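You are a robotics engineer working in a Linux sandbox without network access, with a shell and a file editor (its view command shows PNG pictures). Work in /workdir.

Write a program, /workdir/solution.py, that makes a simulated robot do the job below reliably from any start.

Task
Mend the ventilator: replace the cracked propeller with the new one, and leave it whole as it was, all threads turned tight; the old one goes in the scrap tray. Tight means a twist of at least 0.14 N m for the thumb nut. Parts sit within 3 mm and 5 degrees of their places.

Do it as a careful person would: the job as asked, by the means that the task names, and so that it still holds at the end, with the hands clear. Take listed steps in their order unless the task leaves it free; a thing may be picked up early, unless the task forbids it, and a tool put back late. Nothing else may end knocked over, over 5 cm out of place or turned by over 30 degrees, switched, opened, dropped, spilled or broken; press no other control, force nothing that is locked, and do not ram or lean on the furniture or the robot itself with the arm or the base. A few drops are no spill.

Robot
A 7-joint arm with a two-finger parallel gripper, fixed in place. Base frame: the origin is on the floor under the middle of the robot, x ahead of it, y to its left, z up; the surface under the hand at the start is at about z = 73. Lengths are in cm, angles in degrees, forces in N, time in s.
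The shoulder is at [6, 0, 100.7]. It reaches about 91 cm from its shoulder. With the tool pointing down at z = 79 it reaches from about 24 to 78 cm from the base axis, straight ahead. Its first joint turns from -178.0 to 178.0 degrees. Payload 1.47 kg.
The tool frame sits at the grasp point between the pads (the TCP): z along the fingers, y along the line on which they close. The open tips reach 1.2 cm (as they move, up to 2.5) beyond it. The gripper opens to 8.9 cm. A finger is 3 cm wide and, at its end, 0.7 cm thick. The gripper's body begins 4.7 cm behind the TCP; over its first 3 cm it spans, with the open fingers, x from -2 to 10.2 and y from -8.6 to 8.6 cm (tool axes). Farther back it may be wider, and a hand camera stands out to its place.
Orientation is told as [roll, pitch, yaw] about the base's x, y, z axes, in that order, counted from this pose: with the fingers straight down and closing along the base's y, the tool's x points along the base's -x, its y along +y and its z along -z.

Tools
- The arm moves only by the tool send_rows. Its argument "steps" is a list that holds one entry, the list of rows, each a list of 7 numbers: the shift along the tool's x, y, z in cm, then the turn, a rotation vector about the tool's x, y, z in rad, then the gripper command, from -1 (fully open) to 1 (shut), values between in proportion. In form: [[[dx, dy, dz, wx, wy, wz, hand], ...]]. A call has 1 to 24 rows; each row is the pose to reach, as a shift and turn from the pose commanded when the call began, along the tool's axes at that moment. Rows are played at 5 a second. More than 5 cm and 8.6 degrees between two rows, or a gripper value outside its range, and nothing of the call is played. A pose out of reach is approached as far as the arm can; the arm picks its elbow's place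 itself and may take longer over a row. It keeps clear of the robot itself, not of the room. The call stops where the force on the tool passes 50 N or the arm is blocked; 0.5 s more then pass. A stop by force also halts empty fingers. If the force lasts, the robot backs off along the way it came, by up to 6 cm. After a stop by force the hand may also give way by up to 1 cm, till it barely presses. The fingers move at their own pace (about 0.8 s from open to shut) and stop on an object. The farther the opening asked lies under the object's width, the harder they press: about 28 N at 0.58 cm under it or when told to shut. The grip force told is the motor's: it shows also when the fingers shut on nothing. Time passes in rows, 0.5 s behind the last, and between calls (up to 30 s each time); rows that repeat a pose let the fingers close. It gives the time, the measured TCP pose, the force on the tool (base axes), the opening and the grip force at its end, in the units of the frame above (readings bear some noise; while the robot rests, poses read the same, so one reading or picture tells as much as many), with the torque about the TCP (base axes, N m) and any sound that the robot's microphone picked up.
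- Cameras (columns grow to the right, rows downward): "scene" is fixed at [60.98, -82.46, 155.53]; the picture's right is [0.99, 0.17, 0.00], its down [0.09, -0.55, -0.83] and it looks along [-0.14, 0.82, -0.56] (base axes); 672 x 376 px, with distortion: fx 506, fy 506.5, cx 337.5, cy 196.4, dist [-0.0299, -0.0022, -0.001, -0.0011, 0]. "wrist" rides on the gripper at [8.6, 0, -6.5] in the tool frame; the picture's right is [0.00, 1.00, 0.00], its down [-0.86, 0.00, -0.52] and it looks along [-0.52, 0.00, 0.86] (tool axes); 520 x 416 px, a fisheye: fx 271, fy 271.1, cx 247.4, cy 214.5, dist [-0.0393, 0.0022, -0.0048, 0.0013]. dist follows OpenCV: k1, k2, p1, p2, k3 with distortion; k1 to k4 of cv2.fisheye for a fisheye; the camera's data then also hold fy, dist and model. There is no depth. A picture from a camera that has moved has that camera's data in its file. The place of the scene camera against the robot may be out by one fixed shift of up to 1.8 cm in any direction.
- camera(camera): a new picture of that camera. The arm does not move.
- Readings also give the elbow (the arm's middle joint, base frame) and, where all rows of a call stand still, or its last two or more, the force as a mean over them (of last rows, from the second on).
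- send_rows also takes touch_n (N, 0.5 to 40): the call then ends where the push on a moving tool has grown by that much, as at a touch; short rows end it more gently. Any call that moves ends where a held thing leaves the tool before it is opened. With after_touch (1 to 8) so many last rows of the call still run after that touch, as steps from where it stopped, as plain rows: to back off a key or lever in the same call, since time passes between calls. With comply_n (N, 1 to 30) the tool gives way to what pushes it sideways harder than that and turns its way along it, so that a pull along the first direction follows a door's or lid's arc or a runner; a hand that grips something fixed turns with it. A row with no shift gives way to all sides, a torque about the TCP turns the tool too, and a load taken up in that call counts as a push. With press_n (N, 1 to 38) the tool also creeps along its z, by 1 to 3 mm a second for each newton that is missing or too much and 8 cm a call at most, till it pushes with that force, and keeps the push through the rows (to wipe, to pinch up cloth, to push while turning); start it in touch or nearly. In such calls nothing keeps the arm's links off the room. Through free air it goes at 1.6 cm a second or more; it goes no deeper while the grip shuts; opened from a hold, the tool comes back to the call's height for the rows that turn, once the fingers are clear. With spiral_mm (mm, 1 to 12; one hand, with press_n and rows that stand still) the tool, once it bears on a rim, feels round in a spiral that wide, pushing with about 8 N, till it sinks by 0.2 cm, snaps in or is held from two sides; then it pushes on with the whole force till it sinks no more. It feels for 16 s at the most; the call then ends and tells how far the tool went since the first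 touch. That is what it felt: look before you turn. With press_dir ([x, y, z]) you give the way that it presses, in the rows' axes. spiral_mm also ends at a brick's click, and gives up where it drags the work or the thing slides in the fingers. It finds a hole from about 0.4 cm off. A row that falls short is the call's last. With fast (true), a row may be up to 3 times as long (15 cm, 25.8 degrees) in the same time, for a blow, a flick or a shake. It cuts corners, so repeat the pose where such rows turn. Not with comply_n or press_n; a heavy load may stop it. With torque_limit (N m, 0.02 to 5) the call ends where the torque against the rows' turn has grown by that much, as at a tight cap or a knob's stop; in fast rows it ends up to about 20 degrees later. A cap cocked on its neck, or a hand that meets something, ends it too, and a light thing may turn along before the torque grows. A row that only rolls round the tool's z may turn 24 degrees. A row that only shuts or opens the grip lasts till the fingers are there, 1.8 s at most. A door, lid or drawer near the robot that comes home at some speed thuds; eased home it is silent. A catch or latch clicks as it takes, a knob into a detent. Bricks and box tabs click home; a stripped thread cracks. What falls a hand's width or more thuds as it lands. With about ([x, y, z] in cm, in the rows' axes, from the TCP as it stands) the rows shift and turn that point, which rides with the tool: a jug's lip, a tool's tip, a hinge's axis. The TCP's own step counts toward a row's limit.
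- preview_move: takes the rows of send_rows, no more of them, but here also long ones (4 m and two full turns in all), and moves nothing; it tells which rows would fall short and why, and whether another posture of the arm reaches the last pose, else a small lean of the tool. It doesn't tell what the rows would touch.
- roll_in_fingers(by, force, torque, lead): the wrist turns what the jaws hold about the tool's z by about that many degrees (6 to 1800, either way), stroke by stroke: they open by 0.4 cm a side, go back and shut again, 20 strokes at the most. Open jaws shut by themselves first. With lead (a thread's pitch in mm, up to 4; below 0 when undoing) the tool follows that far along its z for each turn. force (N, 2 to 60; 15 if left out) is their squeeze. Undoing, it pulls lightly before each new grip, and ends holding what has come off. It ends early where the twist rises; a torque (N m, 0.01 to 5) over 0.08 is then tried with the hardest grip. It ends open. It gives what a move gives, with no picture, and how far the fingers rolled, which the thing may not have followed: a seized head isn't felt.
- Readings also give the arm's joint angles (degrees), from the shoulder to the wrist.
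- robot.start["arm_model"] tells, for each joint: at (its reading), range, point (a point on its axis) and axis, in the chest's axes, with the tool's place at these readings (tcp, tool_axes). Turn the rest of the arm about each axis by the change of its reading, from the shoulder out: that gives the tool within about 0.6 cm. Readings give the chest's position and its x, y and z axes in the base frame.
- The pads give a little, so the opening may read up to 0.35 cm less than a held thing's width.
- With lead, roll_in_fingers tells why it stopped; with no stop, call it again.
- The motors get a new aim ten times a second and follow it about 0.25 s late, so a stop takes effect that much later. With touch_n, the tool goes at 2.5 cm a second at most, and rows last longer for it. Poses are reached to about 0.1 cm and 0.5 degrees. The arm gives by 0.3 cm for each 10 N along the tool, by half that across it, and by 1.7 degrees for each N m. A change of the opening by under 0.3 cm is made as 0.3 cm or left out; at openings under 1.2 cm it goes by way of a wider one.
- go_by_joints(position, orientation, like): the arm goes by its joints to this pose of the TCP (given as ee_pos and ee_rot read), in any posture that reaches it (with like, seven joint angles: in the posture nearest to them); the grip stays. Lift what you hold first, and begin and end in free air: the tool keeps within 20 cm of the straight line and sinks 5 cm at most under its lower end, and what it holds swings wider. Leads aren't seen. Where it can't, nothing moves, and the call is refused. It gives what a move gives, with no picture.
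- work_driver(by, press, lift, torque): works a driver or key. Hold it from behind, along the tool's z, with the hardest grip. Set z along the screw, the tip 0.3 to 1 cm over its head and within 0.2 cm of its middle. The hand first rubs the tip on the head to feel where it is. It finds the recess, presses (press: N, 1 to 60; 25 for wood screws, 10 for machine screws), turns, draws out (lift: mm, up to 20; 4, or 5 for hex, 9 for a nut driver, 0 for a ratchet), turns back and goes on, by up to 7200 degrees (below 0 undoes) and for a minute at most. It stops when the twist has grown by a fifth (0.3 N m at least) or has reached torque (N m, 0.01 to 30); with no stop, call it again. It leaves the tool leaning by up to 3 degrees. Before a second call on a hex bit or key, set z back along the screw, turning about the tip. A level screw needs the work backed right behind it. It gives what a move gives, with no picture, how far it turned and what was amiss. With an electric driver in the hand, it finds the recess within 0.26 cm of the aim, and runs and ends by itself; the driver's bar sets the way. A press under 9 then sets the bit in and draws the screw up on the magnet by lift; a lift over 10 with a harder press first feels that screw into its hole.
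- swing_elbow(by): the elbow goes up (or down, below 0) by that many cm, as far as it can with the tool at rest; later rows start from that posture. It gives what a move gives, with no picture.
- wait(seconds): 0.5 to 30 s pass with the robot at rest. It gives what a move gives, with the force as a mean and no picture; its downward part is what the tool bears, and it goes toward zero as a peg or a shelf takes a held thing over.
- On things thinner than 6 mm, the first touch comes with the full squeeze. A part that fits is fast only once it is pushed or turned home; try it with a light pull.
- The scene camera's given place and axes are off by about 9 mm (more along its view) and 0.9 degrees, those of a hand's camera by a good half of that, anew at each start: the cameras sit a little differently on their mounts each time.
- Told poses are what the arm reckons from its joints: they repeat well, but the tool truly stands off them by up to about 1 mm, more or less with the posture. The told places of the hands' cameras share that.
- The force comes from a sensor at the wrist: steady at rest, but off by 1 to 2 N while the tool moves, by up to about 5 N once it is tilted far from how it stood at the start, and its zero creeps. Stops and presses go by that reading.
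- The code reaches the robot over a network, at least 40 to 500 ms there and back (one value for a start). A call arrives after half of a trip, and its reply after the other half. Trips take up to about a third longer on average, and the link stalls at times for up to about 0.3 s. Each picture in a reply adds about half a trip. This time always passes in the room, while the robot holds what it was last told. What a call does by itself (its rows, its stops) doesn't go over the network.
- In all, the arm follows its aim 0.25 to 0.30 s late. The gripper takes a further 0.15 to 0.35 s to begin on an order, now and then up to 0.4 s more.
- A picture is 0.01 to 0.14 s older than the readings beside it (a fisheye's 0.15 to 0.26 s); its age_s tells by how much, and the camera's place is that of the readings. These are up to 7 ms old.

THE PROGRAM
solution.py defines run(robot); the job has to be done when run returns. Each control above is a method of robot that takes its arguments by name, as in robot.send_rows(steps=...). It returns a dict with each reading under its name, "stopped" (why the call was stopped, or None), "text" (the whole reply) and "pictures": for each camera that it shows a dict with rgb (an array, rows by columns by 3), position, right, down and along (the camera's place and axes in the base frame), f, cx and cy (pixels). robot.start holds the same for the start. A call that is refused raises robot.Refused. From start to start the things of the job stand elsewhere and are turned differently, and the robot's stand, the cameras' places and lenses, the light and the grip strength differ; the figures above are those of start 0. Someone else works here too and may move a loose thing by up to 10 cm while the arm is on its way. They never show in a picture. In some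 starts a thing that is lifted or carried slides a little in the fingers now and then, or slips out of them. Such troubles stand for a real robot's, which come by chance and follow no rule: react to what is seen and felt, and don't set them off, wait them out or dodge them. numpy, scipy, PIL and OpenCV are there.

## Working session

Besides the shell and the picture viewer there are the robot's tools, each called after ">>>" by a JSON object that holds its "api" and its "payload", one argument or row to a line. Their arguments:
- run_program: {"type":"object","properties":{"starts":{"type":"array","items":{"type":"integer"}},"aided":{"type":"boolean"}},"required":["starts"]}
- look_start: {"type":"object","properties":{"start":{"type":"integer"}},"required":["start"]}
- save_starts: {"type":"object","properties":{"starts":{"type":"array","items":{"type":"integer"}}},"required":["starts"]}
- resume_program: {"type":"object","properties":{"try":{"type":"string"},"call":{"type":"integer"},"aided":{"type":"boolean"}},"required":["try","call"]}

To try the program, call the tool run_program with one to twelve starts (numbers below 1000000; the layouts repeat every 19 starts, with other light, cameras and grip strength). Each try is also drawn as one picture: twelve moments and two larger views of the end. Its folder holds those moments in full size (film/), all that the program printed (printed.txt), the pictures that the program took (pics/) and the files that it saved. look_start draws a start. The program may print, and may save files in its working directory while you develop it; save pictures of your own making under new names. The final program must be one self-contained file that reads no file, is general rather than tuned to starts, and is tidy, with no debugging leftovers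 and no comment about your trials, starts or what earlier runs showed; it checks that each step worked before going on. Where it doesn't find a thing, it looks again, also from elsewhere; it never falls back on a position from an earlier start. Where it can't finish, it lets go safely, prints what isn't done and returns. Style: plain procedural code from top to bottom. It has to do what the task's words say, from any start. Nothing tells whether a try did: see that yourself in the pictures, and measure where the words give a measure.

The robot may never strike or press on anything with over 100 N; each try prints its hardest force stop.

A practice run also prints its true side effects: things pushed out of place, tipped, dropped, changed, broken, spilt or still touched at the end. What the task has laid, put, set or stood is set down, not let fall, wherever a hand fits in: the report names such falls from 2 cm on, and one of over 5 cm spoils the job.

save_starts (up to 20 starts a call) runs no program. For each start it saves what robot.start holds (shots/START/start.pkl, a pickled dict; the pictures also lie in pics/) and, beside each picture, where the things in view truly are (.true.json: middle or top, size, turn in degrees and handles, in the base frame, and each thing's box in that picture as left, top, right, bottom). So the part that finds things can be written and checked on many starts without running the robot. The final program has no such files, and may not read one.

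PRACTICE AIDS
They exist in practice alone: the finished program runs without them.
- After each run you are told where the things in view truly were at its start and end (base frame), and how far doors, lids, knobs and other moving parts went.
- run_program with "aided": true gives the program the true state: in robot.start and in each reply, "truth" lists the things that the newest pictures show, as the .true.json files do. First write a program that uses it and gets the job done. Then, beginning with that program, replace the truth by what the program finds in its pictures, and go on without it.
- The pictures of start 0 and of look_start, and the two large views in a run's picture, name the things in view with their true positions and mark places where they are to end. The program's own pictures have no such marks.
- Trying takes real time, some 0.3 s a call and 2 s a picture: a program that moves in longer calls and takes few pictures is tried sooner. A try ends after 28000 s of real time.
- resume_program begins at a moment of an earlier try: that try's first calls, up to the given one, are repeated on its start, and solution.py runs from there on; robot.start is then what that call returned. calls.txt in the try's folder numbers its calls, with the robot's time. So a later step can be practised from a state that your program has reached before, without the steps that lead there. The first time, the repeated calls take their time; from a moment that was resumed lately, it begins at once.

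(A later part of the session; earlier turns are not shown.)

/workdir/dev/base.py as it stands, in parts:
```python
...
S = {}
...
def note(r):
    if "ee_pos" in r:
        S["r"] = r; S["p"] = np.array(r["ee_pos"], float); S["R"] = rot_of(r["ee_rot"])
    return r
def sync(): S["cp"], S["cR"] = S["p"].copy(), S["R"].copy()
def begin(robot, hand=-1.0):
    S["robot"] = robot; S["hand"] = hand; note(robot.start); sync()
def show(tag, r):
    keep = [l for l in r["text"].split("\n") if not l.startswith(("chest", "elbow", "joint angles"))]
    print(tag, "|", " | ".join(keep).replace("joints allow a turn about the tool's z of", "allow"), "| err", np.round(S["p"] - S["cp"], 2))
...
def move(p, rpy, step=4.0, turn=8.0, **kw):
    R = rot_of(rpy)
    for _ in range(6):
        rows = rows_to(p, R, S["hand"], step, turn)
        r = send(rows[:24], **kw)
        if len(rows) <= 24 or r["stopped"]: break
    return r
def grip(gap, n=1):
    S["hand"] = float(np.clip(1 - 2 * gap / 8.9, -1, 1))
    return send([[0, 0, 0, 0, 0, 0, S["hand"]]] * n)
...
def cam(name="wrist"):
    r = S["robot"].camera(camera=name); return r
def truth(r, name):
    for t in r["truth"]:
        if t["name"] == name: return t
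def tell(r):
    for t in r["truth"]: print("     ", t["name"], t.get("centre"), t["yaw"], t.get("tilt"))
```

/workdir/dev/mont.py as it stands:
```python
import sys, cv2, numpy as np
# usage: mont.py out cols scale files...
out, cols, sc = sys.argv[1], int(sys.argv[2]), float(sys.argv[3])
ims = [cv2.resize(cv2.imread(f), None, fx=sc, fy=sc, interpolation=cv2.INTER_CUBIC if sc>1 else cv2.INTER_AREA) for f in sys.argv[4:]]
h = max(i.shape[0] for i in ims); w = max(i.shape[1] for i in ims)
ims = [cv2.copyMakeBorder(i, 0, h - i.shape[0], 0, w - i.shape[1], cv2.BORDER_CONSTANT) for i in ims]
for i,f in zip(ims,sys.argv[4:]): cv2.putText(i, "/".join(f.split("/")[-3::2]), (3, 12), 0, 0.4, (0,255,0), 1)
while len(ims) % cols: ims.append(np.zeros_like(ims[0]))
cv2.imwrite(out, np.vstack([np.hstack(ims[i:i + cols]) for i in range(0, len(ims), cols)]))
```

```bash
cd /workdir; cat > dev/pr.sh <<'EOF'
#!/bin/bash
# short print of a run
sed -e 's/contact_force/F/; s/ft_torque/T/; s/finger_gap/gap/; s/grip_force/gf/; s/ee_pos/p/; s/ee_rot/r/; s/time: //' $1/printed.txt
EOF
chmod +x dev/pr.sh; dev/pr.sh $(ls -d runs/* | tail -1)
```

```text
m | 2.3 | p: [37.97, 13.96, 80.05] | r: [-0.2, 0.2, -0.1] | F: [-0.5, -0.3, 0.1] | T: [0.05, -0.06, 0.0] | gap: 8.88 | gf: 0.1 | allow: [330.0, -60.0] | err [-0.03 -0.04  0.05]
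g | 3.5 | p: [38.0, 14.0, 80.07] | r: [-0.1, 0.0, 0.0] | F: [0.1, -0.2, 0.1] | mean force: [0.01, -0.24, 0.08] | T: [0.04, 0.01, 0.0] | gap: 8.88 | gf: 0.0 | allow: [330.0, -60.0] | err [0.   0.   0.07]
touch | 8.7 | p: [38.02, 14.01, 74.17] | r: [-0.1, 0.1, -0.1] | F: [0.4, -0.4, -0.3] | T: [0.07, 0.07, 0.0] | gap: 8.88 | gf: 0.0 | allow: [360.0, -10.0] | stopped in row 22: the force on the tool changed by as much as was asked; the commanded pose now lies on the row's line, as far along as the tool got | err [0. 0. 0.]
w | 10.2 | p: [38.02, 14.02, 74.17] | r: [-0.1, 0.1, -0.1] | F: [0.6, -0.7, 0.1] | mean force: [0.61, -0.56, -0.11] | T: [0.08, 0.07, 0.0] | gap: 8.88 | gf: 0.0 | err [0.   0.01 0.  ]
up | 11.2 | p: [37.97, 13.95, 76.99] | r: [0.0, -0.2, 0.0] | F: [0.2, 0.1, -0.3] | T: [-0.02, 0.02, -0.01] | gap: 8.88 | gf: 0.1 | allow: [360.0, -10.0] | err [-0.03 -0.05 -0.01]
g | 12.7 | p: [38.0, 13.96, 77.0] | r: [0.0, -0.2, 0.0] | F: [0.0, 0.2, -0.2] | mean force: [0.12, 0.17, -0.18] | T: [-0.03, 0.0, -0.01] | gap: 6.0 | gf: 0.2 | allow: [360.0, -10.0] | err [ 0.   -0.04  0.  ]
touch | 15.4 | p: [38.06, 13.95, 75.08] | r: [-0.1, -0.2, -0.1] | F: [0.2, -0.2, 1.1] | T: [-0.04, 0.02, 0.0] | gap: 6.0 | gf: 0.1 | allow: [360.0, -10.0] | stopped in row 9: the force on the tool changed by as much as was asked; the commanded pose now lies on the row's line, as far along as the tool got | err [0. 0. 0.]
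w | 16.8 | p: [38.04, 13.95, 75.08] | r: [0.0, -0.2, 0.0] | F: [0.6, -0.1, 1.0] | mean force: [0.65, -0.24, 0.94] | T: [-0.06, 0.01, 0.02] | gap: 6.0 | gf: 0.5 | err [-0.02  0.    0.  ]
up | 17.9 | p: [37.88, 13.98, 76.93] | r: [0.3, 0.0, 0.2] | F: [0.0, -0.3, -0.4] | T: [0.04, 0.0, -0.01] | gap: 6.0 | gf: 0.0 | allow: [360.0, -10.0] | err [-0.12 -0.02 -0.07]
g | 19.4 | p: [37.94, 13.99, 77.0] | r: [0.4, 0.0, 0.1] | F: [-0.1, 0.0, 0.0] | mean force: [-0.05, -0.05, -0.07] | T: [0.0, -0.02, 0.0] | gap: 4.0 | gf: 0.1 | allow: [360.0, -10.0] | err [-0.06 -0.01  0.  ]
touch | 21.8 | p: [38.08, 14.05, 75.39] | r: [0.3, 0.0, 0.1] | F: [0.3, 0.1, 0.4] | T: [0.01, 0.06, 0.0] | gap: 4.0 | gf: 0.0 | allow: [360.0, -10.0] | stopped in row 7: the force on the tool changed by as much as was asked; the commanded pose now lies on the row's line, as far along as the tool got | err [0. 0. 0.]
w | 23.1 | p: [37.95, 14.02, 75.38] | r: [0.4, 0.0, 0.1] | F: [0.1, 0.0, -0.2] | mean force: [0.22, 0.05, 0.14] | T: [-0.01, 0.01, -0.01] | gap: 4.0 | gf: 0.1 | err [-0.13 -0.03 -0.01]
up | 24.2 | p: [37.85, 13.98, 76.96] | r: [-0.1, -0.1, 0.2] | F: [-0.1, 0.0, 0.1] | T: [-0.01, -0.02, 0.0] | gap: 4.0 | gf: 0.1 | allow: [360.0, -10.0] | err [-0.15 -0.02 -0.04]
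g | 25.7 | p: [37.9, 13.97, 76.96] | r: [-0.1, -0.1, 0.2] | F: [0.0, 0.1, -0.1] | mean force: [-0.03, 0.13, -0.06] | T: [-0.02, 0.01, 0.0] | gap: 3.0 | gf: 0.1 | allow: [360.0, -10.0] | err [-0.1  -0.03 -0.04]
touch | 28.1 | p: [37.94, 13.97, 75.43] | r: [-0.2, -0.1, 0.2] | F: [0.1, 0.1, 0.3] | T: [-0.02, 0.03, -0.01] | gap: 3.0 | gf: 0.1 | allow: [360.0, -10.0] | stopped in row 7: the force on the tool changed by as much as was asked; the commanded pose now lies on the row's line, as far along as the tool got | err [0. 0. 0.]
w | 29.4 | p: [37.92, 13.97, 75.43] | r: [-0.1, -0.1, 0.2] | F: [0.2, 0.1, 0.0] | mean force: [0.3, 0.2, 0.01] | T: [-0.01, 0.02, 0.0] | gap: 3.0 | gf: 0.0 | err [-0.02  0.    0.  ]
up | 30.7 | p: [37.97, 13.96, 77.04] | r: [0.3, 0.0, -0.3] | F: [0.0, -0.4, -0.2] | T: [0.05, -0.01, -0.01] | gap: 3.0 | gf: 0.2 | allow: [360.0, -10.0] | err [-0.03 -0.04  0.04]
g | 32.4 | p: [37.96, 13.95, 77.02] | r: [0.3, 0.1, -0.3] | F: [0.0, 0.0, -0.3] | mean force: [0.04, -0.03, -0.34] | T: [0.0, 0.0, 0.0] | gap: 0.0 | gf: 23.0 | allow: [360.0, -10.0] | err [-0.04 -0.05  0.02]
touch | 34.8 | p: [37.96, 14.0, 75.37] | r: [0.3, 0.1, -0.3] | F: [0.0, 0.0, 0.2] | T: [0.02, 0.0, 0.0] | gap: 0.0 | gf: 22.8 | allow: [360.0, -10.0] | stopped in row 8: the force on the tool changed by as much as was asked; the commanded pose now lies on the row's line, as far along as the tool got | err [0. 0. 0.]
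w | 36.1 | p: [37.94, 13.99, 75.37] | r: [0.3, 0.1, -0.3] | F: [-0.1, -0.2, 0.1] | mean force: [0.07, -0.16, 0.19] | T: [0.01, -0.01, 0.0] | gap: 0.0 | gf: 22.7 | err [-0.02 -0.01  0.  ]
up | 37.3 | p: [37.97, 14.01, 76.96] | r: [-0.2, 0.0, 0.2] | F: [0.3, 0.0, -0.3] | T: [-0.01, 0.05, 0.0] | gap: 0.0 | gf: 22.8 | allow: [360.0, -10.0] | err [-0.03  0.01 -0.04]
g | 39.2 | p: [37.99, 14.01, 76.99] | r: [-0.2, 0.0, 0.2] | F: [0.0, 0.1, -0.1] | mean force: [0.14, 0.02, -0.08] | T: [-0.01, -0.01, 0.0] | gap: 6.48 | gf: 0.1 | allow: [360.0, -10.0] | err [-0.01  0.01 -0.01]
m | 41.1 | p: [37.99, 14.05, 95.98] | r: [-0.1, -0.1, 0.2] | F: [0.1, 0.3, -0.2] | T: [-0.02, 0.01, -0.01] | gap: 6.48 | gf: 0.0 | allow: [340.0, -80.0] | err [-0.01  0.05 -0.02]
m | 43.2 | p: [51.27, 29.51, 95.93] | r: [-0.3, 0.1, 0.1] | F: [0.5, 0.2, 0.5] | T: [-0.03, 0.04, 0.0] | gap: 6.48 | gf: 0.0 | allow: [360.0, -20.0] | err [ 0.07  0.11 -0.07]
m | 46.4 | p: [51.13, 29.54, 90.4] | r: [-0.2, 0.0, 0.2] | F: [0.0, 0.1, 0.1] | T: [-0.02, 0.01, 0.0] | gap: 6.48 | gf: 0.1 | allow: [360.0, -20.0] | err [-0.07  0.14 -0.1 ]
g | 48.9 | p: [51.17, 29.35, 90.49] | r: [-0.3, 0.0, 0.0] | F: [0.3, -2.8, 0.1] | mean force: [-0.11, -1.53, 0.37] | T: [0.06, -0.04, 0.08] | gap: 4.32 | gf: 28.1 | allow: [360.0, -20.0] | err [-0.03 -0.05 -0.01]
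pull | 50.8 | p: [51.17, 29.35, 90.49] | r: [-0.3, 0.0, 0.0] | F: [1.5, -2.0, -1.9] | T: [-0.08, -0.03, 0.09] | gap: 4.32 | gf: 28.0 | allow: [360.0, -20.0] | err [-0.03 -0.05 -0.21]
pull | 52.1 | p: [51.16, 29.34, 90.49] | r: [-0.3, 0.1, -0.1] | F: [4.0, -0.5, -8.0] | T: [0.02, -0.12, -0.02] | gap: 4.32 | gf: 27.8 | allow: [360.0, -20.0] | err [-0.04 -0.06 -0.51]
pull | 53.6 | p: [51.13, 29.59, 91.44] | r: [-0.3, 0.0, 0.1] | F: [0.1, 0.1, -0.6] | T: [-0.02, 0.0, 0.0] | gap: 4.32 | gf: 27.9 | allow: [360.0, -20.0] | heard: pop | err [-0.07  0.19 -0.06]
pull | 55.2 | p: [51.18, 29.51, 91.93] | r: [-0.3, 0.0, 0.0] | F: [0.1, 0.3, -1.0] | T: [-0.05, 0.0, 0.0] | gap: 4.32 | gf: 27.8 | allow: [360.0, -20.0] | err [-0.02  0.11 -0.07]
pull | 57.0 | p: [51.14, 29.5, 92.96] | r: [-0.3, 0.0, 0.0] | F: [0.4, 0.0, -1.2] | T: [0.0, 0.07, 0.0] | gap: 4.32 | gf: 27.0 | allow: [360.0, -20.0] | err [-0.06  0.1  -0.04]
      ventilator [51.2, 29.4, 79.6] -76.0 0
      new propeller [70.1, 5.3, 74.6] 91.0 0
      thumb nut [51.2, 29.4, 86.1] -76.0 0
      wire guard [51.2, 29.5, 90.0] -76.0 0
      cracked propeller [51.2, 29.4, 83.4] -76.0 0
      scrap None -55.0 None
      ventilator leaflet [63.0, 57.8, 86.3] -54.0 0
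      scrap tray [28.0, 53.3, 74.2] -55.0 0
up | 58.6 | p: [51.17, 29.56, 96.93] | r: [-0.3, 0.0, 0.1] | F: [0.3, 0.5, -0.9] | T: [-0.07, 0.05, 0.0] | gap: 4.32 | gf: 27.8 | allow: [360.0, -20.0] | err [-0.03  0.16 -0.07]
      ventilator [51.2, 29.4, 79.6] -76.0 0
      new propeller [70.1, 5.3, 74.6] 91.0 0
      thumb nut [51.2, 29.4, 86.1] -76.0 0
      wire guard [51.3, 29.5, 94.0] -76.0 0
      cracked propeller [51.2, 29.4, 83.4] -76.0 0
      scrap None -55.0 None
      ventilator leaflet [63.0, 57.8, 86.3] -54.0 0
      scrap tray [28.0, 53.3, 74.2] -55.0 0
```

```bash
cd /workdir; cat > dev/e3.py <<'EOF'
def run(robot):
    begin(robot, 1.0)
    v = np.array([51.2, 29.4])
    q = [37, 15]
    show("m", move([*q, 97], [0, 0, 0]))
    show("m", move([*q, 80], [0, 0, 0]))
    show("touch", move([*q, 76], [0, 0, 0], step=0.3, touch_n=3))
    show("g", grip(6.5)); tell(cam())
    show("m", move([*q, 97], [0, 0, -20]))
    cam()
    show("m", move([*v, 97], [0, 0, -50]))
    cam()
    show("m", move([*v, 91], [0, 0, -50]))
    cam()
    show("g", grip(5))
    show("m", move([*v, 87.9], [0, 0, -50], touch_n=4))
    cam()
    show("g", grip(0))
    for k in range(3):
        r = note(robot.roll_in_fingers(by=-360, force=25, lead=-1.0)); sync(); show("roll", r)
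        tell(cam())
        if r["finger_gap"] < 3.2 and r["grip_force"] > 5: break
EOF
cat dev/base.py dev/e3.py > solution.py
```

```text
(no output)
```

>>> {"api": "resume_program", "payload": {
  "try": "003_start0",
  "call": 35,
  "aided": true
}}

```text
start 0: the program ran to its end; ended at 196 s after 21 calls; force stops 0; side effects: none; picture: runs/004_start0/film.png
truly, at the start (base frame, cm): ventilator middle [51.2, 29.4, 79.6], turned -76.0 degrees; new propeller middle [70.1, 5.3, 74.6], turned 91.0 degrees; thumb nut middle [51.2, 29.4, 86.1], turned -76.0 degrees; wire guard middle [51.2, 29.4, 87.5], turned -76.0 degrees; cracked propeller middle [51.2, 29.4, 83.4], turned -76.0 degrees; scrap top [28.0, 53.3, 73.4], turned -55.0 degrees
truly, at the end (base frame, cm): ventilator middle [51.2, 29.4, 79.6], turned -76.0 degrees; new propeller middle [70.1, 5.3, 74.6], turned 91.0 degrees; thumb nut middle [51.2, 29.4, 86.5], turned -72.0 degrees; wire guard middle [37.1, 15.0, 75.2], turned -78.0 degrees; cracked propeller middle [51.2, 29.4, 83.4], turned -76.0 degrees; scrap top [28.0, 53.3, 73.4], turned -55.0 degrees; ventilator leaflet middle [63.0, 57.8, 86.3], turned -54.0 degrees; scrap tray middle [28.0, 53.3, 74.2], turned -55.0 degrees
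0.14, -0.2, -0.13] | ft_torque: [0.01, 0.0, 0.0] | finger_gap: 5.0 | grip_force: 0.0 | allow: [310.0, -70.0] | err [ 0.01 -0.04  0.07]
m | time: 78.7 | ee_pos: [51.23, 29.32, 87.91] | ee_rot: [-0.1, 0.0, -50.2] | contact_force: [-0.1, 0.4, 0.2] | ft_torque: [-0.06, -0.01, -0.01] | finger_gap: 5.0 | grip_force: 0.1 | allow: [310.0, -70.0] | err [ 0.03 -0.08  0.01]
g | time: 80.8 | ee_pos: [51.21, 29.32, 87.95] | ee_rot: [-0.1, 0.0, -50.2] | contact_force: [-0.6, -0.2, 0.3] | mean force: [-0.19, 0.22, 0.33] | ft_torque: [-0.08, 0.07, 0.0] | finger_gap: 3.0 | grip_force: 28.0 | allow: [310.0, -70.0] | err [ 0.01 -0.08  0.05]
roll | time: 123.6 | ee_pos: [51.23, 29.33, 88.03] | ee_rot: [-0.3, 0.4, -50.3] | contact_force: [0.4, 0.0, 0.1] | mean force: [0.35, -0.01, 0.03] | ft_torque: [-0.01, 0.06, -0.01] | finger_gap: 4.48 | grip_force: 0.1 | fingers rolled: -360.0 | strokes: 4 | err [0. 0. 0.]
      ventilator [51.2, 29.4, 79.6] -76.0 0
      new propeller [70.1, 5.3, 74.6] 91.0 0
      thumb nut [51.2, 29.4, 86.2] -75.0 0
      wire guard [37.1, 15.0, 75.2] -78.0 0
      cracked propeller [51.2, 29.4, 83.4] -76.0 0
      scrap None -55.0 None
      ventilator leaflet [63.0, 57.8, 86.3] -54.0 0
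      scrap tray [28.0, 53.3, 74.2] -55.0 0
roll | time: 159.2 | ee_pos: [51.2, 29.4, 88.16] | ee_rot: [-1.1, 0.7, -50.5] | contact_force: [0.5, -0.2, 0.0] | mean force: [0.44, -0.27, 0.07] | ft_torque: [0.03, 0.06, 0.0] | finger_gap: 4.48 | grip_force: 0.1 | fingers rolled: -360.0 | strokes: 3 | err [0. 0. 0.]
      ventilator [51.2, 29.4, 79.6] -76.0 0
      new propeller [70.1, 5.3, 74.6] 91.0 0
      thumb nut [51.2, 29.4, 86.3] -74.0 0
      wire guard [37.1, 15.0, 75.2] -78.0 0
      cracked propeller [51.2, 29.4, 83.4] -76.0 0
      scrap None -55.0 None
      ventilator leaflet [63.0, 57.8, 86.3] -54.0 0
      scrap tray [28.0, 53.3, 74.2] -55.0 0
roll | time: 194.9 | ee_pos: [51.21, 29.41, 88.37] | ee_rot: [-1.8, 0.6, -50.3] | contact_force: [0.0, 0.1, -0.2] | mean force: [0.01, -0.03, -0.2] | ft_torque: [-0.01, -0.01, -0.01] | finger_gap: 4.48 | grip_force: 0.0 | fingers rolled: -360.0 | strokes: 4 | err [0. 0. 0.]
      ventilator [51.2, 29.4, 79.6] -76.0 0
      new propeller [70.1, 5.3, 74.6] 91.0 0
      thumb nut [51.2, 29.4, 86.5] -72.0 0
      wire guard [37.1, 15.0, 75.2] -78.0 0
      cracked propeller [51.2, 29.4, 83.4] -76.0 0
      scrap None -55.0 None
      ventilator leaflet [63.0, 57.8, 86.3] -54.0 0
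      scrap tray [28.0, 53.3, 74.2] -55.0 0
```

```bash
cd /workdir; R=runs/004_start0; dev/pr.sh $R | head -22; ls $R/pics | grep png; cat $R/calls.txt | tail -22; python3 dev/mont.py pics/c.png 3 1.25 $(ls $R/pics/*wrist.png | tail -8 | head -6)
```

```text
m | 61.4 | p: [36.99, 14.95, 96.94] | r: [-0.1, 0.1, 0.4] | F: [0.1, 0.5, -0.7] | T: [-0.08, 0.02, 0.0] | gap: 4.32 | gf: 26.8 | allow: [350.0, -80.0] | err [-0.01 -0.05 -0.06]
m | 63.3 | p: [36.97, 15.01, 79.98] | r: [-0.1, 0.1, 0.4] | F: [0.2, 0.6, -0.7] | T: [-0.08, 0.02, 0.0] | gap: 4.32 | gf: 26.6 | allow: [320.0, -60.0] | err [-0.03  0.01 -0.02]
touch | 65.8 | p: [37.03, 14.97, 78.25] | r: [0.0, 0.1, 0.4] | F: [0.2, 0.3, -0.9] | T: [-0.05, 0.03, 0.0] | gap: 4.32 | gf: 26.8 | allow: [320.0, -20.0] | stopped in row 8: the force on the tool changed by as much as was asked; the commanded pose now lies on the row's line, as far along as the tool got | err [0. 0. 0.]
g | 67.5 | p: [37.02, 14.97, 78.24] | r: [-0.1, 0.1, 0.4] | F: [0.3, 0.0, -0.3] | mean force: [0.27, 0.07, -0.33] | T: [0.0, 0.05, 0.0] | gap: 6.52 | gf: 0.1 | allow: [320.0, -20.0] | err [-0.01  0.   -0.01]
      ventilator [51.2, 29.4, 79.6] -76.0 0
      new propeller [70.1, 5.3, 74.6] 91.0 0
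      thumb nut [51.2, 29.4, 86.1] -76.0 0
      wire guard [37.1, 15.0, 75.2] -78.0 0
      cracked propeller [51.2, 29.4, 83.4] -76.0 0
      scrap None -55.0 None
      scrap tray [28.0, 53.3, 74.2] -55.0 0
m | 70.0 | p: [36.95, 15.03, 96.99] | r: [0.3, 0.1, -20.3] | F: [0.3, 0.5, -0.2] | T: [-0.06, 0.04, 0.0] | gap: 6.52 | gf: 0.0 | allow: [320.0, -100.0] | err [-0.05  0.03 -0.01]
m | 72.8 | p: [51.24, 29.36, 97.02] | r: [-0.1, 0.0, -50.3] | F: [-0.1, 0.1, -0.4] | T: [-0.01, -0.01, 0.01] | gap: 6.52 | gf: 0.0 | allow: [310.0, -70.0] | err [ 0.04 -0.04  0.02]
m | 74.6 | p: [51.22, 29.38, 91.04] | r: [-0.1, 0.0, -50.2] | F: [0.2, -0.2, 0.0] | T: [0.03, 0.03, 0.0] | gap: 6.52 | gf: 0.2 | allow: [310.0, -70.0] | err [ 0.02 -0.02  0.04]
g | 76.5 | p: [51.21, 29.36, 91.07] | r: [-0.1, 0.0, -50.2] | F: [0.0, -0.1, -0.1] | mean force: [-0.14, -0.2, -0.13] | T: [0.01, 0.0, 0.0] | gap: 5.0 | gf: 0.0 | allow: [310.0, -70.0] | err [ 0.01 -0.04  0.07]
m | 78.7 | p: [51.23, 29.32, 87.91] | r: [-0.1, 0.0, -50.2] | F: [-0.1, 0.4, 0.2] | T: [-0.06, -0.01, -0.01] | gap: 5.0 | gf: 0.1 | allow: [310.0, -70.0] | err [ 0.03 -0.08  0.01]
g | 80.8 | p: [51.21, 29.32, 87.95] | r: [-0.1, 0.0, -50.2] | F: [-0.6, -0.2, 0.3] | mean force: [-0.19, 0.22, 0.33] | T: [-0.08, 0.07, 0.0] | gap: 3.0 | gf: 28.0 | allow: [310.0, -70.0] | err [ 0.01 -0.08  0.05]
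roll | 123.6 | p: [51.23, 29.33, 88.03] | r: [-0.3, 0.4, -50.3] | F: [0.4, 0.0, 0.1] | mean force: [0.35, -0.01, 0.03] | T: [-0.01, 0.06, -0.01] | gap: 4.48 | gf: 0.1 | fingers rolled: -360.0 | strokes: 4 | err [0. 0. 0.]
      ventilator [51.2, 29.4, 79.6] -76.0 0
      new propeller [70.1, 5.3, 74.6] 91.0 0
      thumb nut [51.2, 29.4, 86.2] -75.0 0
      wire guard [37.1, 15.0, 75.2] -78.0 0
045_scene.png
051_wrist.png
053_wrist.png
056_wrist.png
058_wrist.png
062_wrist.png
066_wrist.png
069_wrist.png
072_wrist.png
35 59.0 s camera
36 61.4 s send_rows
37 63.3 s send_rows
38 65.8 s send_rows
39 67.5 s send_rows
40 67.8 s camera
41 70.0 s send_rows
42 70.3 s camera
43 72.8 s send_rows
44 73.1 s camera
45 74.6 s send_rows
46 74.9 s camera
47 76.5 s send_rows
48 78.7 s send_rows
49 79.0 s camera
50 80.8 s send_rows
51 123.6 s roll_in_fingers
52 124.0 s camera
53 159.2 s roll_in_fingers
54 159.5 s camera
55 194.9 s roll_in_fingers
56 195.3 s camera
```

View /workdir/pics/c.png

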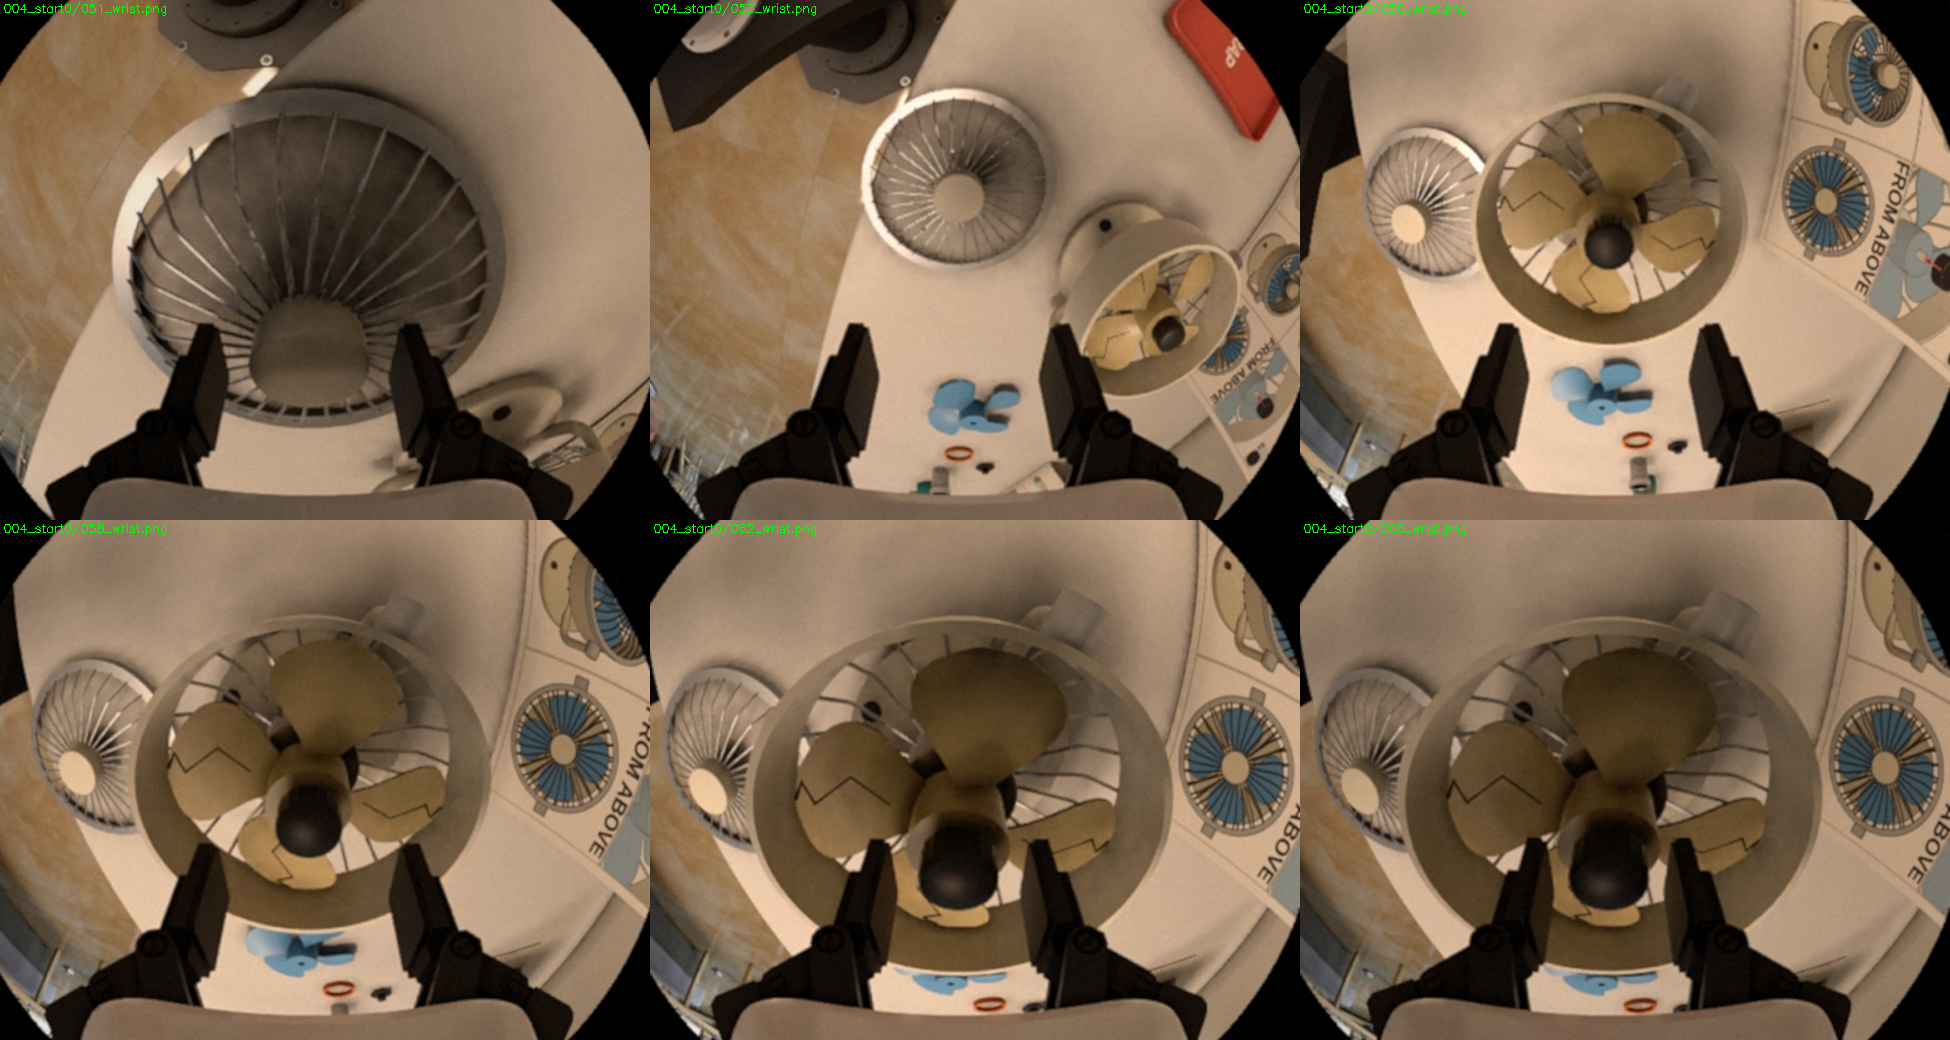

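```bash
cd /workdir; cat > dev/e4.py <<'EOF'
def run(robot):
    begin(robot, 0.0)
    v = np.array([51.2, 29.4])
    show("m", move([*v, 88.3], [0, 0, -50]))
    for k in range(8):
        r = note(robot.roll_in_fingers(by=-360, force=25, lead=-1.25)); sync(); show("roll", r)
        t = truth(cam(), "thumb nut"); print(t)
        if r["finger_gap"] < 3.2 and r["grip_force"] > 5: break
    S["hand"] = 1.0
    show("m", move(S["p"] + [0, 0, 3], [0, 0, -50])); tell(cam())
    show("m", move(S["p"] + [0, 0, 4], [0, 0, -50])); tell(cam())
EOF
cat dev/base.py dev/e4.py > solution.py
```

```text
(no output)
```

>>> {"api": "resume_program", "payload": {
  "try": "004_start0",
  "call": 56,
  "aided": true
}}

```text
start 0: the program ran to its end; ended at 305 s after 11 calls; force stops 0; side effects: df nut is still touched; picture: runs/005_start0/film.png
truly, at the start (base frame, cm): ventilator middle [51.2, 29.4, 79.6], turned -76.0 degrees; new propeller middle [70.1, 5.3, 74.6], turned 91.0 degrees; thumb nut middle [51.2, 29.4, 86.1], turned -76.0 degrees; wire guard middle [51.2, 29.4, 87.5], turned -76.0 degrees; cracked propeller middle [51.2, 29.4, 83.4], turned -76.0 degrees; scrap top [28.0, 53.3, 73.4], turned -55.0 degrees
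truly, at the end (base frame, cm): ventilator middle [51.2, 29.4, 79.6], turned -76.0 degrees; new propeller middle [70.1, 5.3, 74.6], turned 91.0 degrees; thumb nut middle [51.2, 29.3, 94.4], turned -71.0 degrees; wire guard middle [37.1, 15.0, 75.2], turned -76.0 degrees; cracked propeller middle [51.2, 29.4, 83.4], turned -76.0 degrees; scrap top [28.0, 53.3, 73.4], turned -55.0 degrees; ventilator leaflet middle [63.0, 57.8, 86.3], turned -54.0 degrees; scrap tray middle [28.0, 53.3, 74.2], turned -55.0 degrees
[0.01, 0.09, 0.0] | finger_gap: 4.48 | grip_force: 0.1 | allow: [280.0, -110.0] | err [-0.03  0.02 -0.03]
roll | time: 231.3 | ee_pos: [51.17, 29.38, 88.54] | ee_rot: [-0.1, 0.4, -49.9] | contact_force: [-0.1, 0.0, -0.5] | mean force: [-0.07, 0.04, -0.48] | ft_torque: [0.0, -0.02, 0.0] | finger_gap: 4.48 | grip_force: 0.1 | fingers rolled: -360.0 | strokes: 4 | err [0. 0. 0.]
{'name': 'thumb nut', 'centre': [51.2, 29.4, 86.6], 'size': [3.0, 3.0, 2.1], 'yaw': -73.0, 'tilt': 0, 'foot_top_z': [85.5, 87.6]}
roll | time: 267.4 | ee_pos: [51.18, 29.4, 88.77] | ee_rot: [-0.6, 0.7, -49.9] | contact_force: [0.0, 0.2, -0.2] | mean force: [0.26, 0.18, -0.27] | ft_torque: [-0.04, 0.01, 0.01] | finger_gap: 4.48 | grip_force: 0.1 | fingers rolled: -360.0 | strokes: 4 | err [0. 0. 0.]
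{'name': 'thumb nut', 'centre': [51.2, 29.4, 86.7], 'size': [3.0, 3.0, 2.1], 'yaw': -72.0, 'tilt': 0, 'foot_top_z': [85.7, 87.8]}
roll | time: 301.5 | ee_pos: [51.26, 29.37, 89.44] | ee_rot: [-0.8, 0.7, -49.6] | contact_force: [0.2, -0.3, -0.2] | ft_torque: [0.04, 0.02, 0.01] | finger_gap: 2.96 | grip_force: 27.8 | fingers rolled: -360.0 | strokes: 4 | stopped: it has come off its thread and is still held | err [0. 0. 0.]
{'name': 'thumb nut', 'centre': [51.2, 29.4, 87.3], 'size': [3.0, 3.0, 2.1], 'yaw': -71.0, 'tilt': 0, 'foot_top_z': [86.2, 88.3]}
m | time: 303.0 | ee_pos: [51.25, 29.34, 92.5] | ee_rot: [0.0, 0.2, -49.7] | contact_force: [0.4, 0.2, -0.4] | ft_torque: [-0.03, 0.05, 0.0] | finger_gap: 2.96 | grip_force: 28.0 | allow: [270.0, -110.0] | err [-0.01 -0.03  0.06]
      ventilator [51.2, 29.4, 79.6] -76.0 0
      new propeller [70.1, 5.3, 74.6] 91.0 0
      thumb nut [51.3, 29.4, 90.4] -71.0 1
      wire guard [37.1, 15.0, 75.2] -76.0 0
      cracked propeller [51.2, 29.4, 83.4] -76.0 0
      scrap None -55.0 None
      ventilator leaflet [63.0, 57.8, 86.3] -54.0 0
      scrap tray [28.0, 53.3, 74.2] -55.0 0
m | time: 304.8 | ee_pos: [51.22, 29.31, 96.56] | ee_rot: [0.0, 0.3, -49.6] | contact_force: [0.2, -0.2, -0.1] | ft_torque: [0.03, 0.01, 0.0] | finger_gap: 2.96 | grip_force: 28.0 | allow: [270.0, -110.0] | err [-0.03 -0.03  0.06]
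      ventilator [51.2, 29.4, 79.6] -76.0 0
      new propeller [70.1, 5.3, 74.6] 91.0 0
      thumb nut [51.2, 29.3, 94.4] -71.0 1
      wire guard [37.1, 15.0, 75.2] -76.0 0
      cracked propeller [51.2, 29.4, 83.4] -76.0 0
      scrap None -55.0 None
      ventilator leaflet [63.0, 57.8, 86.3] -54.0 0
      scrap tray [28.0, 53.3, 74.2] -55.0 0
```

```bash
cd /workdir; dev/pr.sh $(ls -d runs/* | tail -1) | head -12
```

```text
m | 196.7 | p: [51.17, 29.42, 88.27] | r: [-0.1, 0.2, -49.9] | F: [0.7, 0.0, 0.0] | T: [0.01, 0.09, 0.0] | gap: 4.48 | gf: 0.1 | allow: [280.0, -110.0] | err [-0.03  0.02 -0.03]
roll | 231.3 | p: [51.17, 29.38, 88.54] | r: [-0.1, 0.4, -49.9] | F: [-0.1, 0.0, -0.5] | mean force: [-0.07, 0.04, -0.48] | T: [0.0, -0.02, 0.0] | gap: 4.48 | gf: 0.1 | fingers rolled: -360.0 | strokes: 4 | err [0. 0. 0.]
{'name': 'thumb nut', 'centre': [51.2, 29.4, 86.6], 'size': [3.0, 3.0, 2.1], 'yaw': -73.0, 'tilt': 0, 'foot_top_z': [85.5, 87.6]}
roll | 267.4 | p: [51.18, 29.4, 88.77] | r: [-0.6, 0.7, -49.9] | F: [0.0, 0.2, -0.2] | mean force: [0.26, 0.18, -0.27] | T: [-0.04, 0.01, 0.01] | gap: 4.48 | gf: 0.1 | fingers rolled: -360.0 | strokes: 4 | err [0. 0. 0.]
{'name': 'thumb nut', 'centre': [51.2, 29.4, 86.7], 'size': [3.0, 3.0, 2.1], 'yaw': -72.0, 'tilt': 0, 'foot_top_z': [85.7, 87.8]}
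roll | 301.5 | p: [51.26, 29.37, 89.44] | r: [-0.8, 0.7, -49.6] | F: [0.2, -0.3, -0.2] | T: [0.04, 0.02, 0.01] | gap: 2.96 | gf: 27.8 | fingers rolled: -360.0 | strokes: 4 | stopped: it has come off its thread and is still held | err [0. 0. 0.]
{'name': 'thumb nut', 'centre': [51.2, 29.4, 87.3], 'size': [3.0, 3.0, 2.1], 'yaw': -71.0, 'tilt': 0, 'foot_top_z': [86.2, 88.3]}
m | 303.0 | p: [51.25, 29.34, 92.5] | r: [0.0, 0.2, -49.7] | F: [0.4, 0.2, -0.4] | T: [-0.03, 0.05, 0.0] | gap: 2.96 | gf: 28.0 | allow: [270.0, -110.0] | err [-0.01 -0.03  0.06]
      ventilator [51.2, 29.4, 79.6] -76.0 0
      new propeller [70.1, 5.3, 74.6] 91.0 0
      thumb nut [51.3, 29.4, 90.4] -71.0 1
      wire guard [37.1, 15.0, 75.2] -76.0 0
```

```bash
cd /workdir; cat > dev/e5.py <<'EOF'
def run(robot):
    begin(robot, 1.0)
    v = np.array([51.2, 29.4]); q = [52, 9]; n = [70.1, 5.3]
    show("m", move([*q, 96.5], [0, 0, -50]))
    show("m", move([*q, 78], [0, 0, -50])); cam()
    show("touch", move([*q, 75], [0, 0, -50], step=0.25, touch_n=2))
    show("g", grip(5)); print(truth(cam(), "thumb nut"))
    show("m", move([*q, 84], [0, 0, -50])); cam()
    show("m", move([*n, 84], [0, 0, -50])); cam()
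    for yaw in (-44, -66, -89, -111):
        show("m", move([*n, 80], [0, 0, yaw]))
        show("touch", move([*n, 75.7], [0, 0, yaw], step=0.25, touch_n=1.5)); print(truth(cam(), "new propeller"))
        show("m", move([*n, 80], [0, 0, yaw]))
    show("m", move([*n, 96], [0, 0, -31]))
    show("m", move([*v, 96], [0, 0, -31])); cam()
    show("m", move([*v, 90], [0, 0, -31])); cam()
    show("m", move([*v, 86.4], [0, 0, -31], touch_n=2)); cam()
    show("g", grip(0))
    for z in (86.7, 87, 87.5, 88.5, 90):
        show("pull", move([v[0], v[1], z], [0, 0, -31], step=0.2))
    show("m", move([*v, 96], [0, 0, -31])); tell(cam())
EOF
cat dev/base.py dev/e5.py > solution.py; tail -1 runs/005_start0/calls.txt
```

```text
67 305.1 s camera
```

>>> {"api": "resume_program", "payload": {
  "try": "005_start0",
  "call": 67,
  "aided": true
}}

```text
start 0: the program ran to its end; ended at 371 s after 41 calls; force stops 0; side effects: df cracked is still touched; picture: runs/006_start0/film.png
truly, at the start (base frame, cm): ventilator middle [51.2, 29.4, 79.6], turned -76.0 degrees; new propeller middle [70.1, 5.3, 74.6], turned 91.0 degrees; thumb nut middle [51.2, 29.4, 86.1], turned -76.0 degrees; wire guard middle [51.2, 29.4, 87.5], turned -76.0 degrees; cracked propeller middle [51.2, 29.4, 83.4], turned -76.0 degrees; scrap top [28.0, 53.3, 73.4], turned -55.0 degrees
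truly, at the end (base frame, cm): ventilator middle [51.2, 29.4, 79.6], turned -76.0 degrees; new propeller middle [70.1, 5.3, 74.6], turned 91.0 degrees; thumb nut middle [52.0, 8.9, 74.0], turned -71.0 degrees; wire guard middle [37.1, 15.0, 75.2], turned -76.0 degrees; cracked propeller middle [51.1, 29.4, 93.0], turned -76.0 degrees; scrap top [28.0, 53.3, 73.4], turned -55.0 degrees; ventilator leaflet middle [63.0, 57.8, 86.3], turned -54.0 degrees; scrap tray middle [28.0, 53.3, 74.2], turned -55.0 degrees
 err [-0.06 -0.07  0.01]
m | time: 354.9 | ee_pos: [51.14, 29.37, 90.03] | ee_rot: [-0.1, -0.2, -30.9] | contact_force: [0.1, -0.5, -0.3] | ft_torque: [0.08, 0.01, 0.01] | finger_gap: 4.96 | grip_force: 0.0 | allow: [290.0, -70.0] | err [-0.06 -0.03  0.03]
m | time: 357.7 | ee_pos: [51.11, 29.33, 86.4] | ee_rot: [-0.1, -0.1, -31.0] | contact_force: [-0.1, -0.3, -0.2] | ft_torque: [0.04, -0.02, 0.01] | finger_gap: 4.96 | grip_force: 0.1 | allow: [300.0, -90.0] | err [-0.09 -0.07  0.  ]
g | time: 360.4 | ee_pos: [51.13, 29.35, 86.44] | ee_rot: [0.0, -0.1, -30.9] | contact_force: [-0.2, -0.3, -0.2] | mean force: [-0.05, -0.23, -0.24] | ft_torque: [0.04, -0.02, 0.0] | finger_gap: 4.2 | grip_force: 27.8 | allow: [300.0, -90.0] | err [-0.07 -0.05  0.04]
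pull | time: 361.7 | ee_pos: [51.1, 29.34, 86.72] | ee_rot: [0.0, -0.2, -30.9] | contact_force: [0.2, -0.4, -0.6] | ft_torque: [0.05, 0.0, 0.0] | finger_gap: 4.2 | grip_force: 27.3 | allow: [300.0, -90.0] | err [-0.1  -0.06  0.02]
pull | time: 363.0 | ee_pos: [51.11, 29.36, 87.04] | ee_rot: [0.0, -0.2, -30.9] | contact_force: [0.2, 0.1, -0.6] | ft_torque: [0.02, -0.01, 0.01] | finger_gap: 4.2 | grip_force: 27.3 | allow: [300.0, -90.0] | err [-0.09 -0.04  0.04]
pull | time: 364.5 | ee_pos: [51.12, 29.38, 87.55] | ee_rot: [0.0, -0.2, -30.9] | contact_force: [0.3, 0.1, -0.6] | ft_torque: [-0.01, 0.03, 0.0] | finger_gap: 4.2 | grip_force: 27.4 | allow: [300.0, -90.0] | err [-0.08 -0.02  0.05]
pull | time: 366.4 | ee_pos: [51.11, 29.33, 88.49] | ee_rot: [0.0, -0.2, -30.9] | contact_force: [0.3, -0.2, -0.6] | ft_torque: [0.01, 0.0, 0.0] | finger_gap: 4.2 | grip_force: 27.8 | allow: [300.0, -90.0] | err [-0.09 -0.07 -0.01]
pull | time: 368.9 | ee_pos: [51.14, 29.31, 90.0] | ee_rot: [0.0, -0.1, -30.9] | contact_force: [0.1, -0.3, -0.6] | ft_torque: [0.04, 0.0, 0.01] | finger_gap: 4.2 | grip_force: 28.2 | allow: [290.0, -70.0] | err [-0.06 -0.09  0.  ]
m | time: 370.2 | ee_pos: [51.11, 29.39, 96.02] | ee_rot: [-0.2, 0.1, -30.9] | contact_force: [0.5, -0.3, -0.5] | ft_torque: [0.04, 0.06, 0.0] | finger_gap: 4.2 | grip_force: 28.2 | allow: [290.0, -70.0] | err [-0.09 -0.01  0.02]
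      ventilator [51.2, 29.4, 79.6] -76.0 0
      new propeller [70.1, 5.3, 74.6] 91.0 0
      thumb nut [52.0, 8.9, 74.0] -71.0 0
      wire guard [37.1, 15.0, 75.2] -76.0 0
      cracked propeller [51.1, 29.4, 93.0] -76.0 0
      scrap None -55.0 None
      ventilator leaflet [63.0, 57.8, 86.3] -54.0 0
      scrap tray [28.0, 53.3, 74.2] -55.0 0
```

```bash
cd /workdir; R=$(ls -d runs/* | tail -1); dev/pr.sh $R | cut -c1-170 | head -32; ls $R/pics | grep png; python3 dev/mont.py pics/c.png 4 0.95 $(ls $R/pics/*wrist.png | tail -12)
```

```text
m | 307.4 | p: [51.93, 8.95, 96.55] | r: [-0.1, -0.1, -50.1] | F: [-0.1, 0.2, -0.1] | T: [-0.03, -0.02, -0.01] | gap: 2.96 | gf: 27.8 | allow: [290.0, -50.0] | err [-0.07
m | 309.3 | p: [52.03, 8.99, 78.04] | r: [-0.1, -0.2, -50.0] | F: [0.2, -0.2, 0.0] | T: [0.03, 0.03, 0.01] | gap: 2.96 | gf: 28.2 | allow: [330.0, -100.0] | err [ 0.03 -0
touch | 312.5 | p: [52.0, 8.94, 76.22] | r: [-0.2, -0.1, -50.1] | F: [-0.2, -0.3, 0.6] | T: [0.02, 0.01, 0.01] | gap: 2.96 | gf: 27.8 | allow: [330.0, -100.0] | stopped i
g | 314.0 | p: [52.0, 8.94, 76.22] | r: [-0.2, -0.1, -50.1] | F: [0.1, -0.3, 0.1] | mean force: [0.12, -0.31, 0.14] | T: [0.04, 0.01, 0.0] | gap: 4.96 | gf: 0.0 | allow: 
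{'name': 'thumb nut', 'centre': [52.0, 8.9, 74.0], 'size': [3.0, 3.0, 2.1], 'yaw': -71.0, 'tilt': 0, 'foot_top_z': [73.0, 75.1]}
m | 315.8 | p: [51.91, 9.0, 83.96] | r: [0.1, -0.3, -50.1] | F: [0.3, 0.0, -0.5] | T: [0.0, 0.03, 0.0] | gap: 4.96 | gf: 0.0 | allow: [300.0, -60.0] | err [-0.09  0.   -0
m | 318.3 | p: [69.98, 5.2, 84.07] | r: [0.0, -0.1, -50.1] | F: [-0.4, -0.6, 0.2] | T: [0.08, -0.08, 0.0] | gap: 4.96 | gf: 0.0 | allow: [320.0, -70.0] | err [-0.12 -0.1 
m | 320.1 | p: [70.15, 5.22, 80.29] | r: [0.4, -0.2, -44.3] | F: [-0.4, -0.4, 0.9] | T: [0.04, -0.08, 0.0] | gap: 4.96 | gf: 0.0 | allow: [330.0, -60.0] | err [ 0.05 -0.0
touch | 323.8 | p: [70.11, 5.22, 77.04] | r: [0.2, 0.0, -44.3] | F: [-0.4, -0.4, 0.6] | T: [0.05, 0.02, 0.01] | gap: 4.96 | gf: 0.0 | allow: [330.0, -60.0] | stopped in r
{'name': 'new propeller', 'centre': [70.1, 5.3, 74.6], 'size': [15.3, 15.3, 3.2], 'yaw': 91.0, 'tilt': 0, 'foot_top_z': [73.0, 76.2]}
m | 325.6 | p: [70.0, 5.34, 79.84] | r: [0.1, 0.1, -43.8] | F: [-0.2, 0.1, -0.3] | T: [-0.02, -0.02, -0.01] | gap: 4.96 | gf: 0.1 | allow: [330.0, -60.0] | err [-0.1   0.
m | 327.1 | p: [70.05, 5.24, 80.01] | r: [0.2, 0.0, -66.0] | F: [0.4, -0.2, 0.0] | T: [0.03, 0.07, 0.01] | gap: 4.96 | gf: 0.0 | allow: [310.0, -80.0] | err [-0.05 -0.06 
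touch | 330.9 | p: [70.06, 5.3, 77.02] | r: [0.1, 0.0, -65.9] | F: [0.4, -0.5, 0.3] | T: [0.07, 0.05, 0.01] | gap: 4.96 | gf: 0.1 | allow: [310.0, -90.0] | stopped in row
{'name': 'new propeller', 'centre': [70.1, 5.3, 74.6], 'size': [15.3, 15.3, 3.2], 'yaw': 91.0, 'tilt': 0, 'foot_top_z': [73.0, 76.2]}
m | 332.7 | p: [70.07, 5.35, 80.01] | r: [0.2, 0.0, -65.9] | F: [0.2, -0.3, -0.3] | T: [0.04, 0.03, 0.0] | gap: 4.96 | gf: 0.0 | allow: [310.0, -80.0] | err [-0.03  0.05 
m | 334.2 | p: [70.07, 5.34, 79.99] | r: [0.1, 0.0, -88.9] | F: [0.0, -0.3, 0.1] | T: [0.04, -0.01, 0.0] | gap: 4.96 | gf: 0.0 | allow: [290.0, -110.0] | err [-0.03  0.04
touch | 338.0 | p: [70.13, 5.33, 76.94] | r: [0.1, 0.0, -89.0] | F: [0.4, -0.5, 0.6] | T: [0.08, 0.03, 0.0] | gap: 4.96 | gf: 0.0 | allow: [290.0, -110.0] | stopped in ro
{'name': 'new propeller', 'centre': [70.1, 5.3, 74.6], 'size': [15.3, 15.3, 3.2], 'yaw': 91.0, 'tilt': 0, 'foot_top_z': [73.0, 76.2]}
m | 339.8 | p: [70.02, 5.29, 80.1] | r: [0.1, 0.1, -89.0] | F: [0.1, -0.3, 0.1] | T: [0.05, 0.01, 0.0] | gap: 4.96 | gf: 0.1 | allow: [290.0, -110.0] | err [-0.08 -0.01  
m | 341.3 | p: [70.02, 5.3, 80.08] | r: [0.0, 0.0, -111.3] | F: [0.4, -0.3, 0.1] | T: [0.05, 0.04, 0.01] | gap: 4.96 | gf: 0.1 | allow: [260.0, -130.0] | err [-0.08  0.  
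touch | 345.5 | p: [70.1, 5.31, 76.63] | r: [0.0, 0.0, -111.1] | F: [0.1, -0.3, 0.8] | T: [0.03, 0.02, 0.0] | gap: 4.96 | gf: 0.1 | allow: [260.0, -130.0] | stopped in ro
{'name': 'new propeller', 'centre': [70.1, 5.3, 74.6], 'size': [15.3, 15.3, 3.2], 'yaw': 91.0, 'tilt': 0, 'foot_top_z': [73.0, 76.2]}
m | 347.4 | p: [70.08, 5.22, 80.03] | r: [0.1, 0.0, -111.1] | F: [0.0, -0.1, 0.5] | T: [0.01, 0.0, 0.0] | gap: 4.96 | gf: 0.1 | allow: [260.0, -130.0] | err [-0.02 -0.08 
m | 350.6 | p: [70.11, 5.27, 96.01] | r: [0.0, -0.2, -30.9] | F: [0.0, -0.1, 0.2] | T: [0.02, -0.01, 0.0] | gap: 4.96 | gf: 0.0 | allow: [330.0, -40.0] | err [ 0.01 -0.03
m | 353.1 | p: [51.14, 29.33, 96.01] | r: [-0.1, -0.2, -31.0] | F: [0.4, -0.4, -0.3] | T: [0.06, 0.05, 0.0] | gap: 4.96 | gf: 0.1 | allow: [290.0, -70.0] | err [-0.06 -0.
m | 354.9 | p: [51.14, 29.37, 90.03] | r: [-0.1, -0.2, -30.9] | F: [0.1, -0.5, -0.3] | T: [0.08, 0.01, 0.01] | gap: 4.96 | gf: 0.0 | allow: [290.0, -70.0] | err [-0.06 -0
m | 357.7 | p: [51.11, 29.33, 86.4] | r: [-0.1, -0.1, -31.0] | F: [-0.1, -0.3, -0.2] | T: [0.04, -0.02, 0.01] | gap: 4.96 | gf: 0.1 | allow: [300.0, -90.0] | err [-0.09 -
g | 360.4 | p: [51.13, 29.35, 86.44] | r: [0.0, -0.1, -30.9] | F: [-0.2, -0.3, -0.2] | mean force: [-0.05, -0.23, -0.24] | T: [0.04, -0.02, 0.0] | gap: 4.2 | gf: 27.8 | a
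pull | 361.7 | p: [51.1, 29.34, 86.72] | r: [0.0, -0.2, -30.9] | F: [0.2, -0.4, -0.6] | T: [0.05, 0.0, 0.0] | gap: 4.2 | gf: 27.3 | allow: [300.0, -90.0] | err [-0.1  -0.
pull | 363.0 | p: [51.11, 29.36, 87.04] | r: [0.0, -0.2, -30.9] | F: [0.2, 0.1, -0.6] | T: [0.02, -0.01, 0.01] | gap: 4.2 | gf: 27.3 | allow: [300.0, -90.0] | err [-0.09 
pull | 364.5 | p: [51.12, 29.38, 87.55] | r: [0.0, -0.2, -30.9] | F: [0.3, 0.1, -0.6] | T: [-0.01, 0.03, 0.0] | gap: 4.2 | gf: 27.4 | allow: [300.0, -90.0] | err [-0.08 -
pull | 366.4 | p: [51.11, 29.33, 88.49] | r: [0.0, -0.2, -30.9] | F: [0.3, -0.2, -0.6] | T: [0.01, 0.0, 0.0] | gap: 4.2 | gf: 27.8 | allow: [300.0, -90.0] | err [-0.09 -0
090_wrist.png
093_wrist.png
096_wrist.png
098_wrist.png
101_wrist.png
104_wrist.png
108_wrist.png
113_wrist.png
117_wrist.png
121_wrist.png
123_wrist.png
126_wrist.png
134_wrist.png
```

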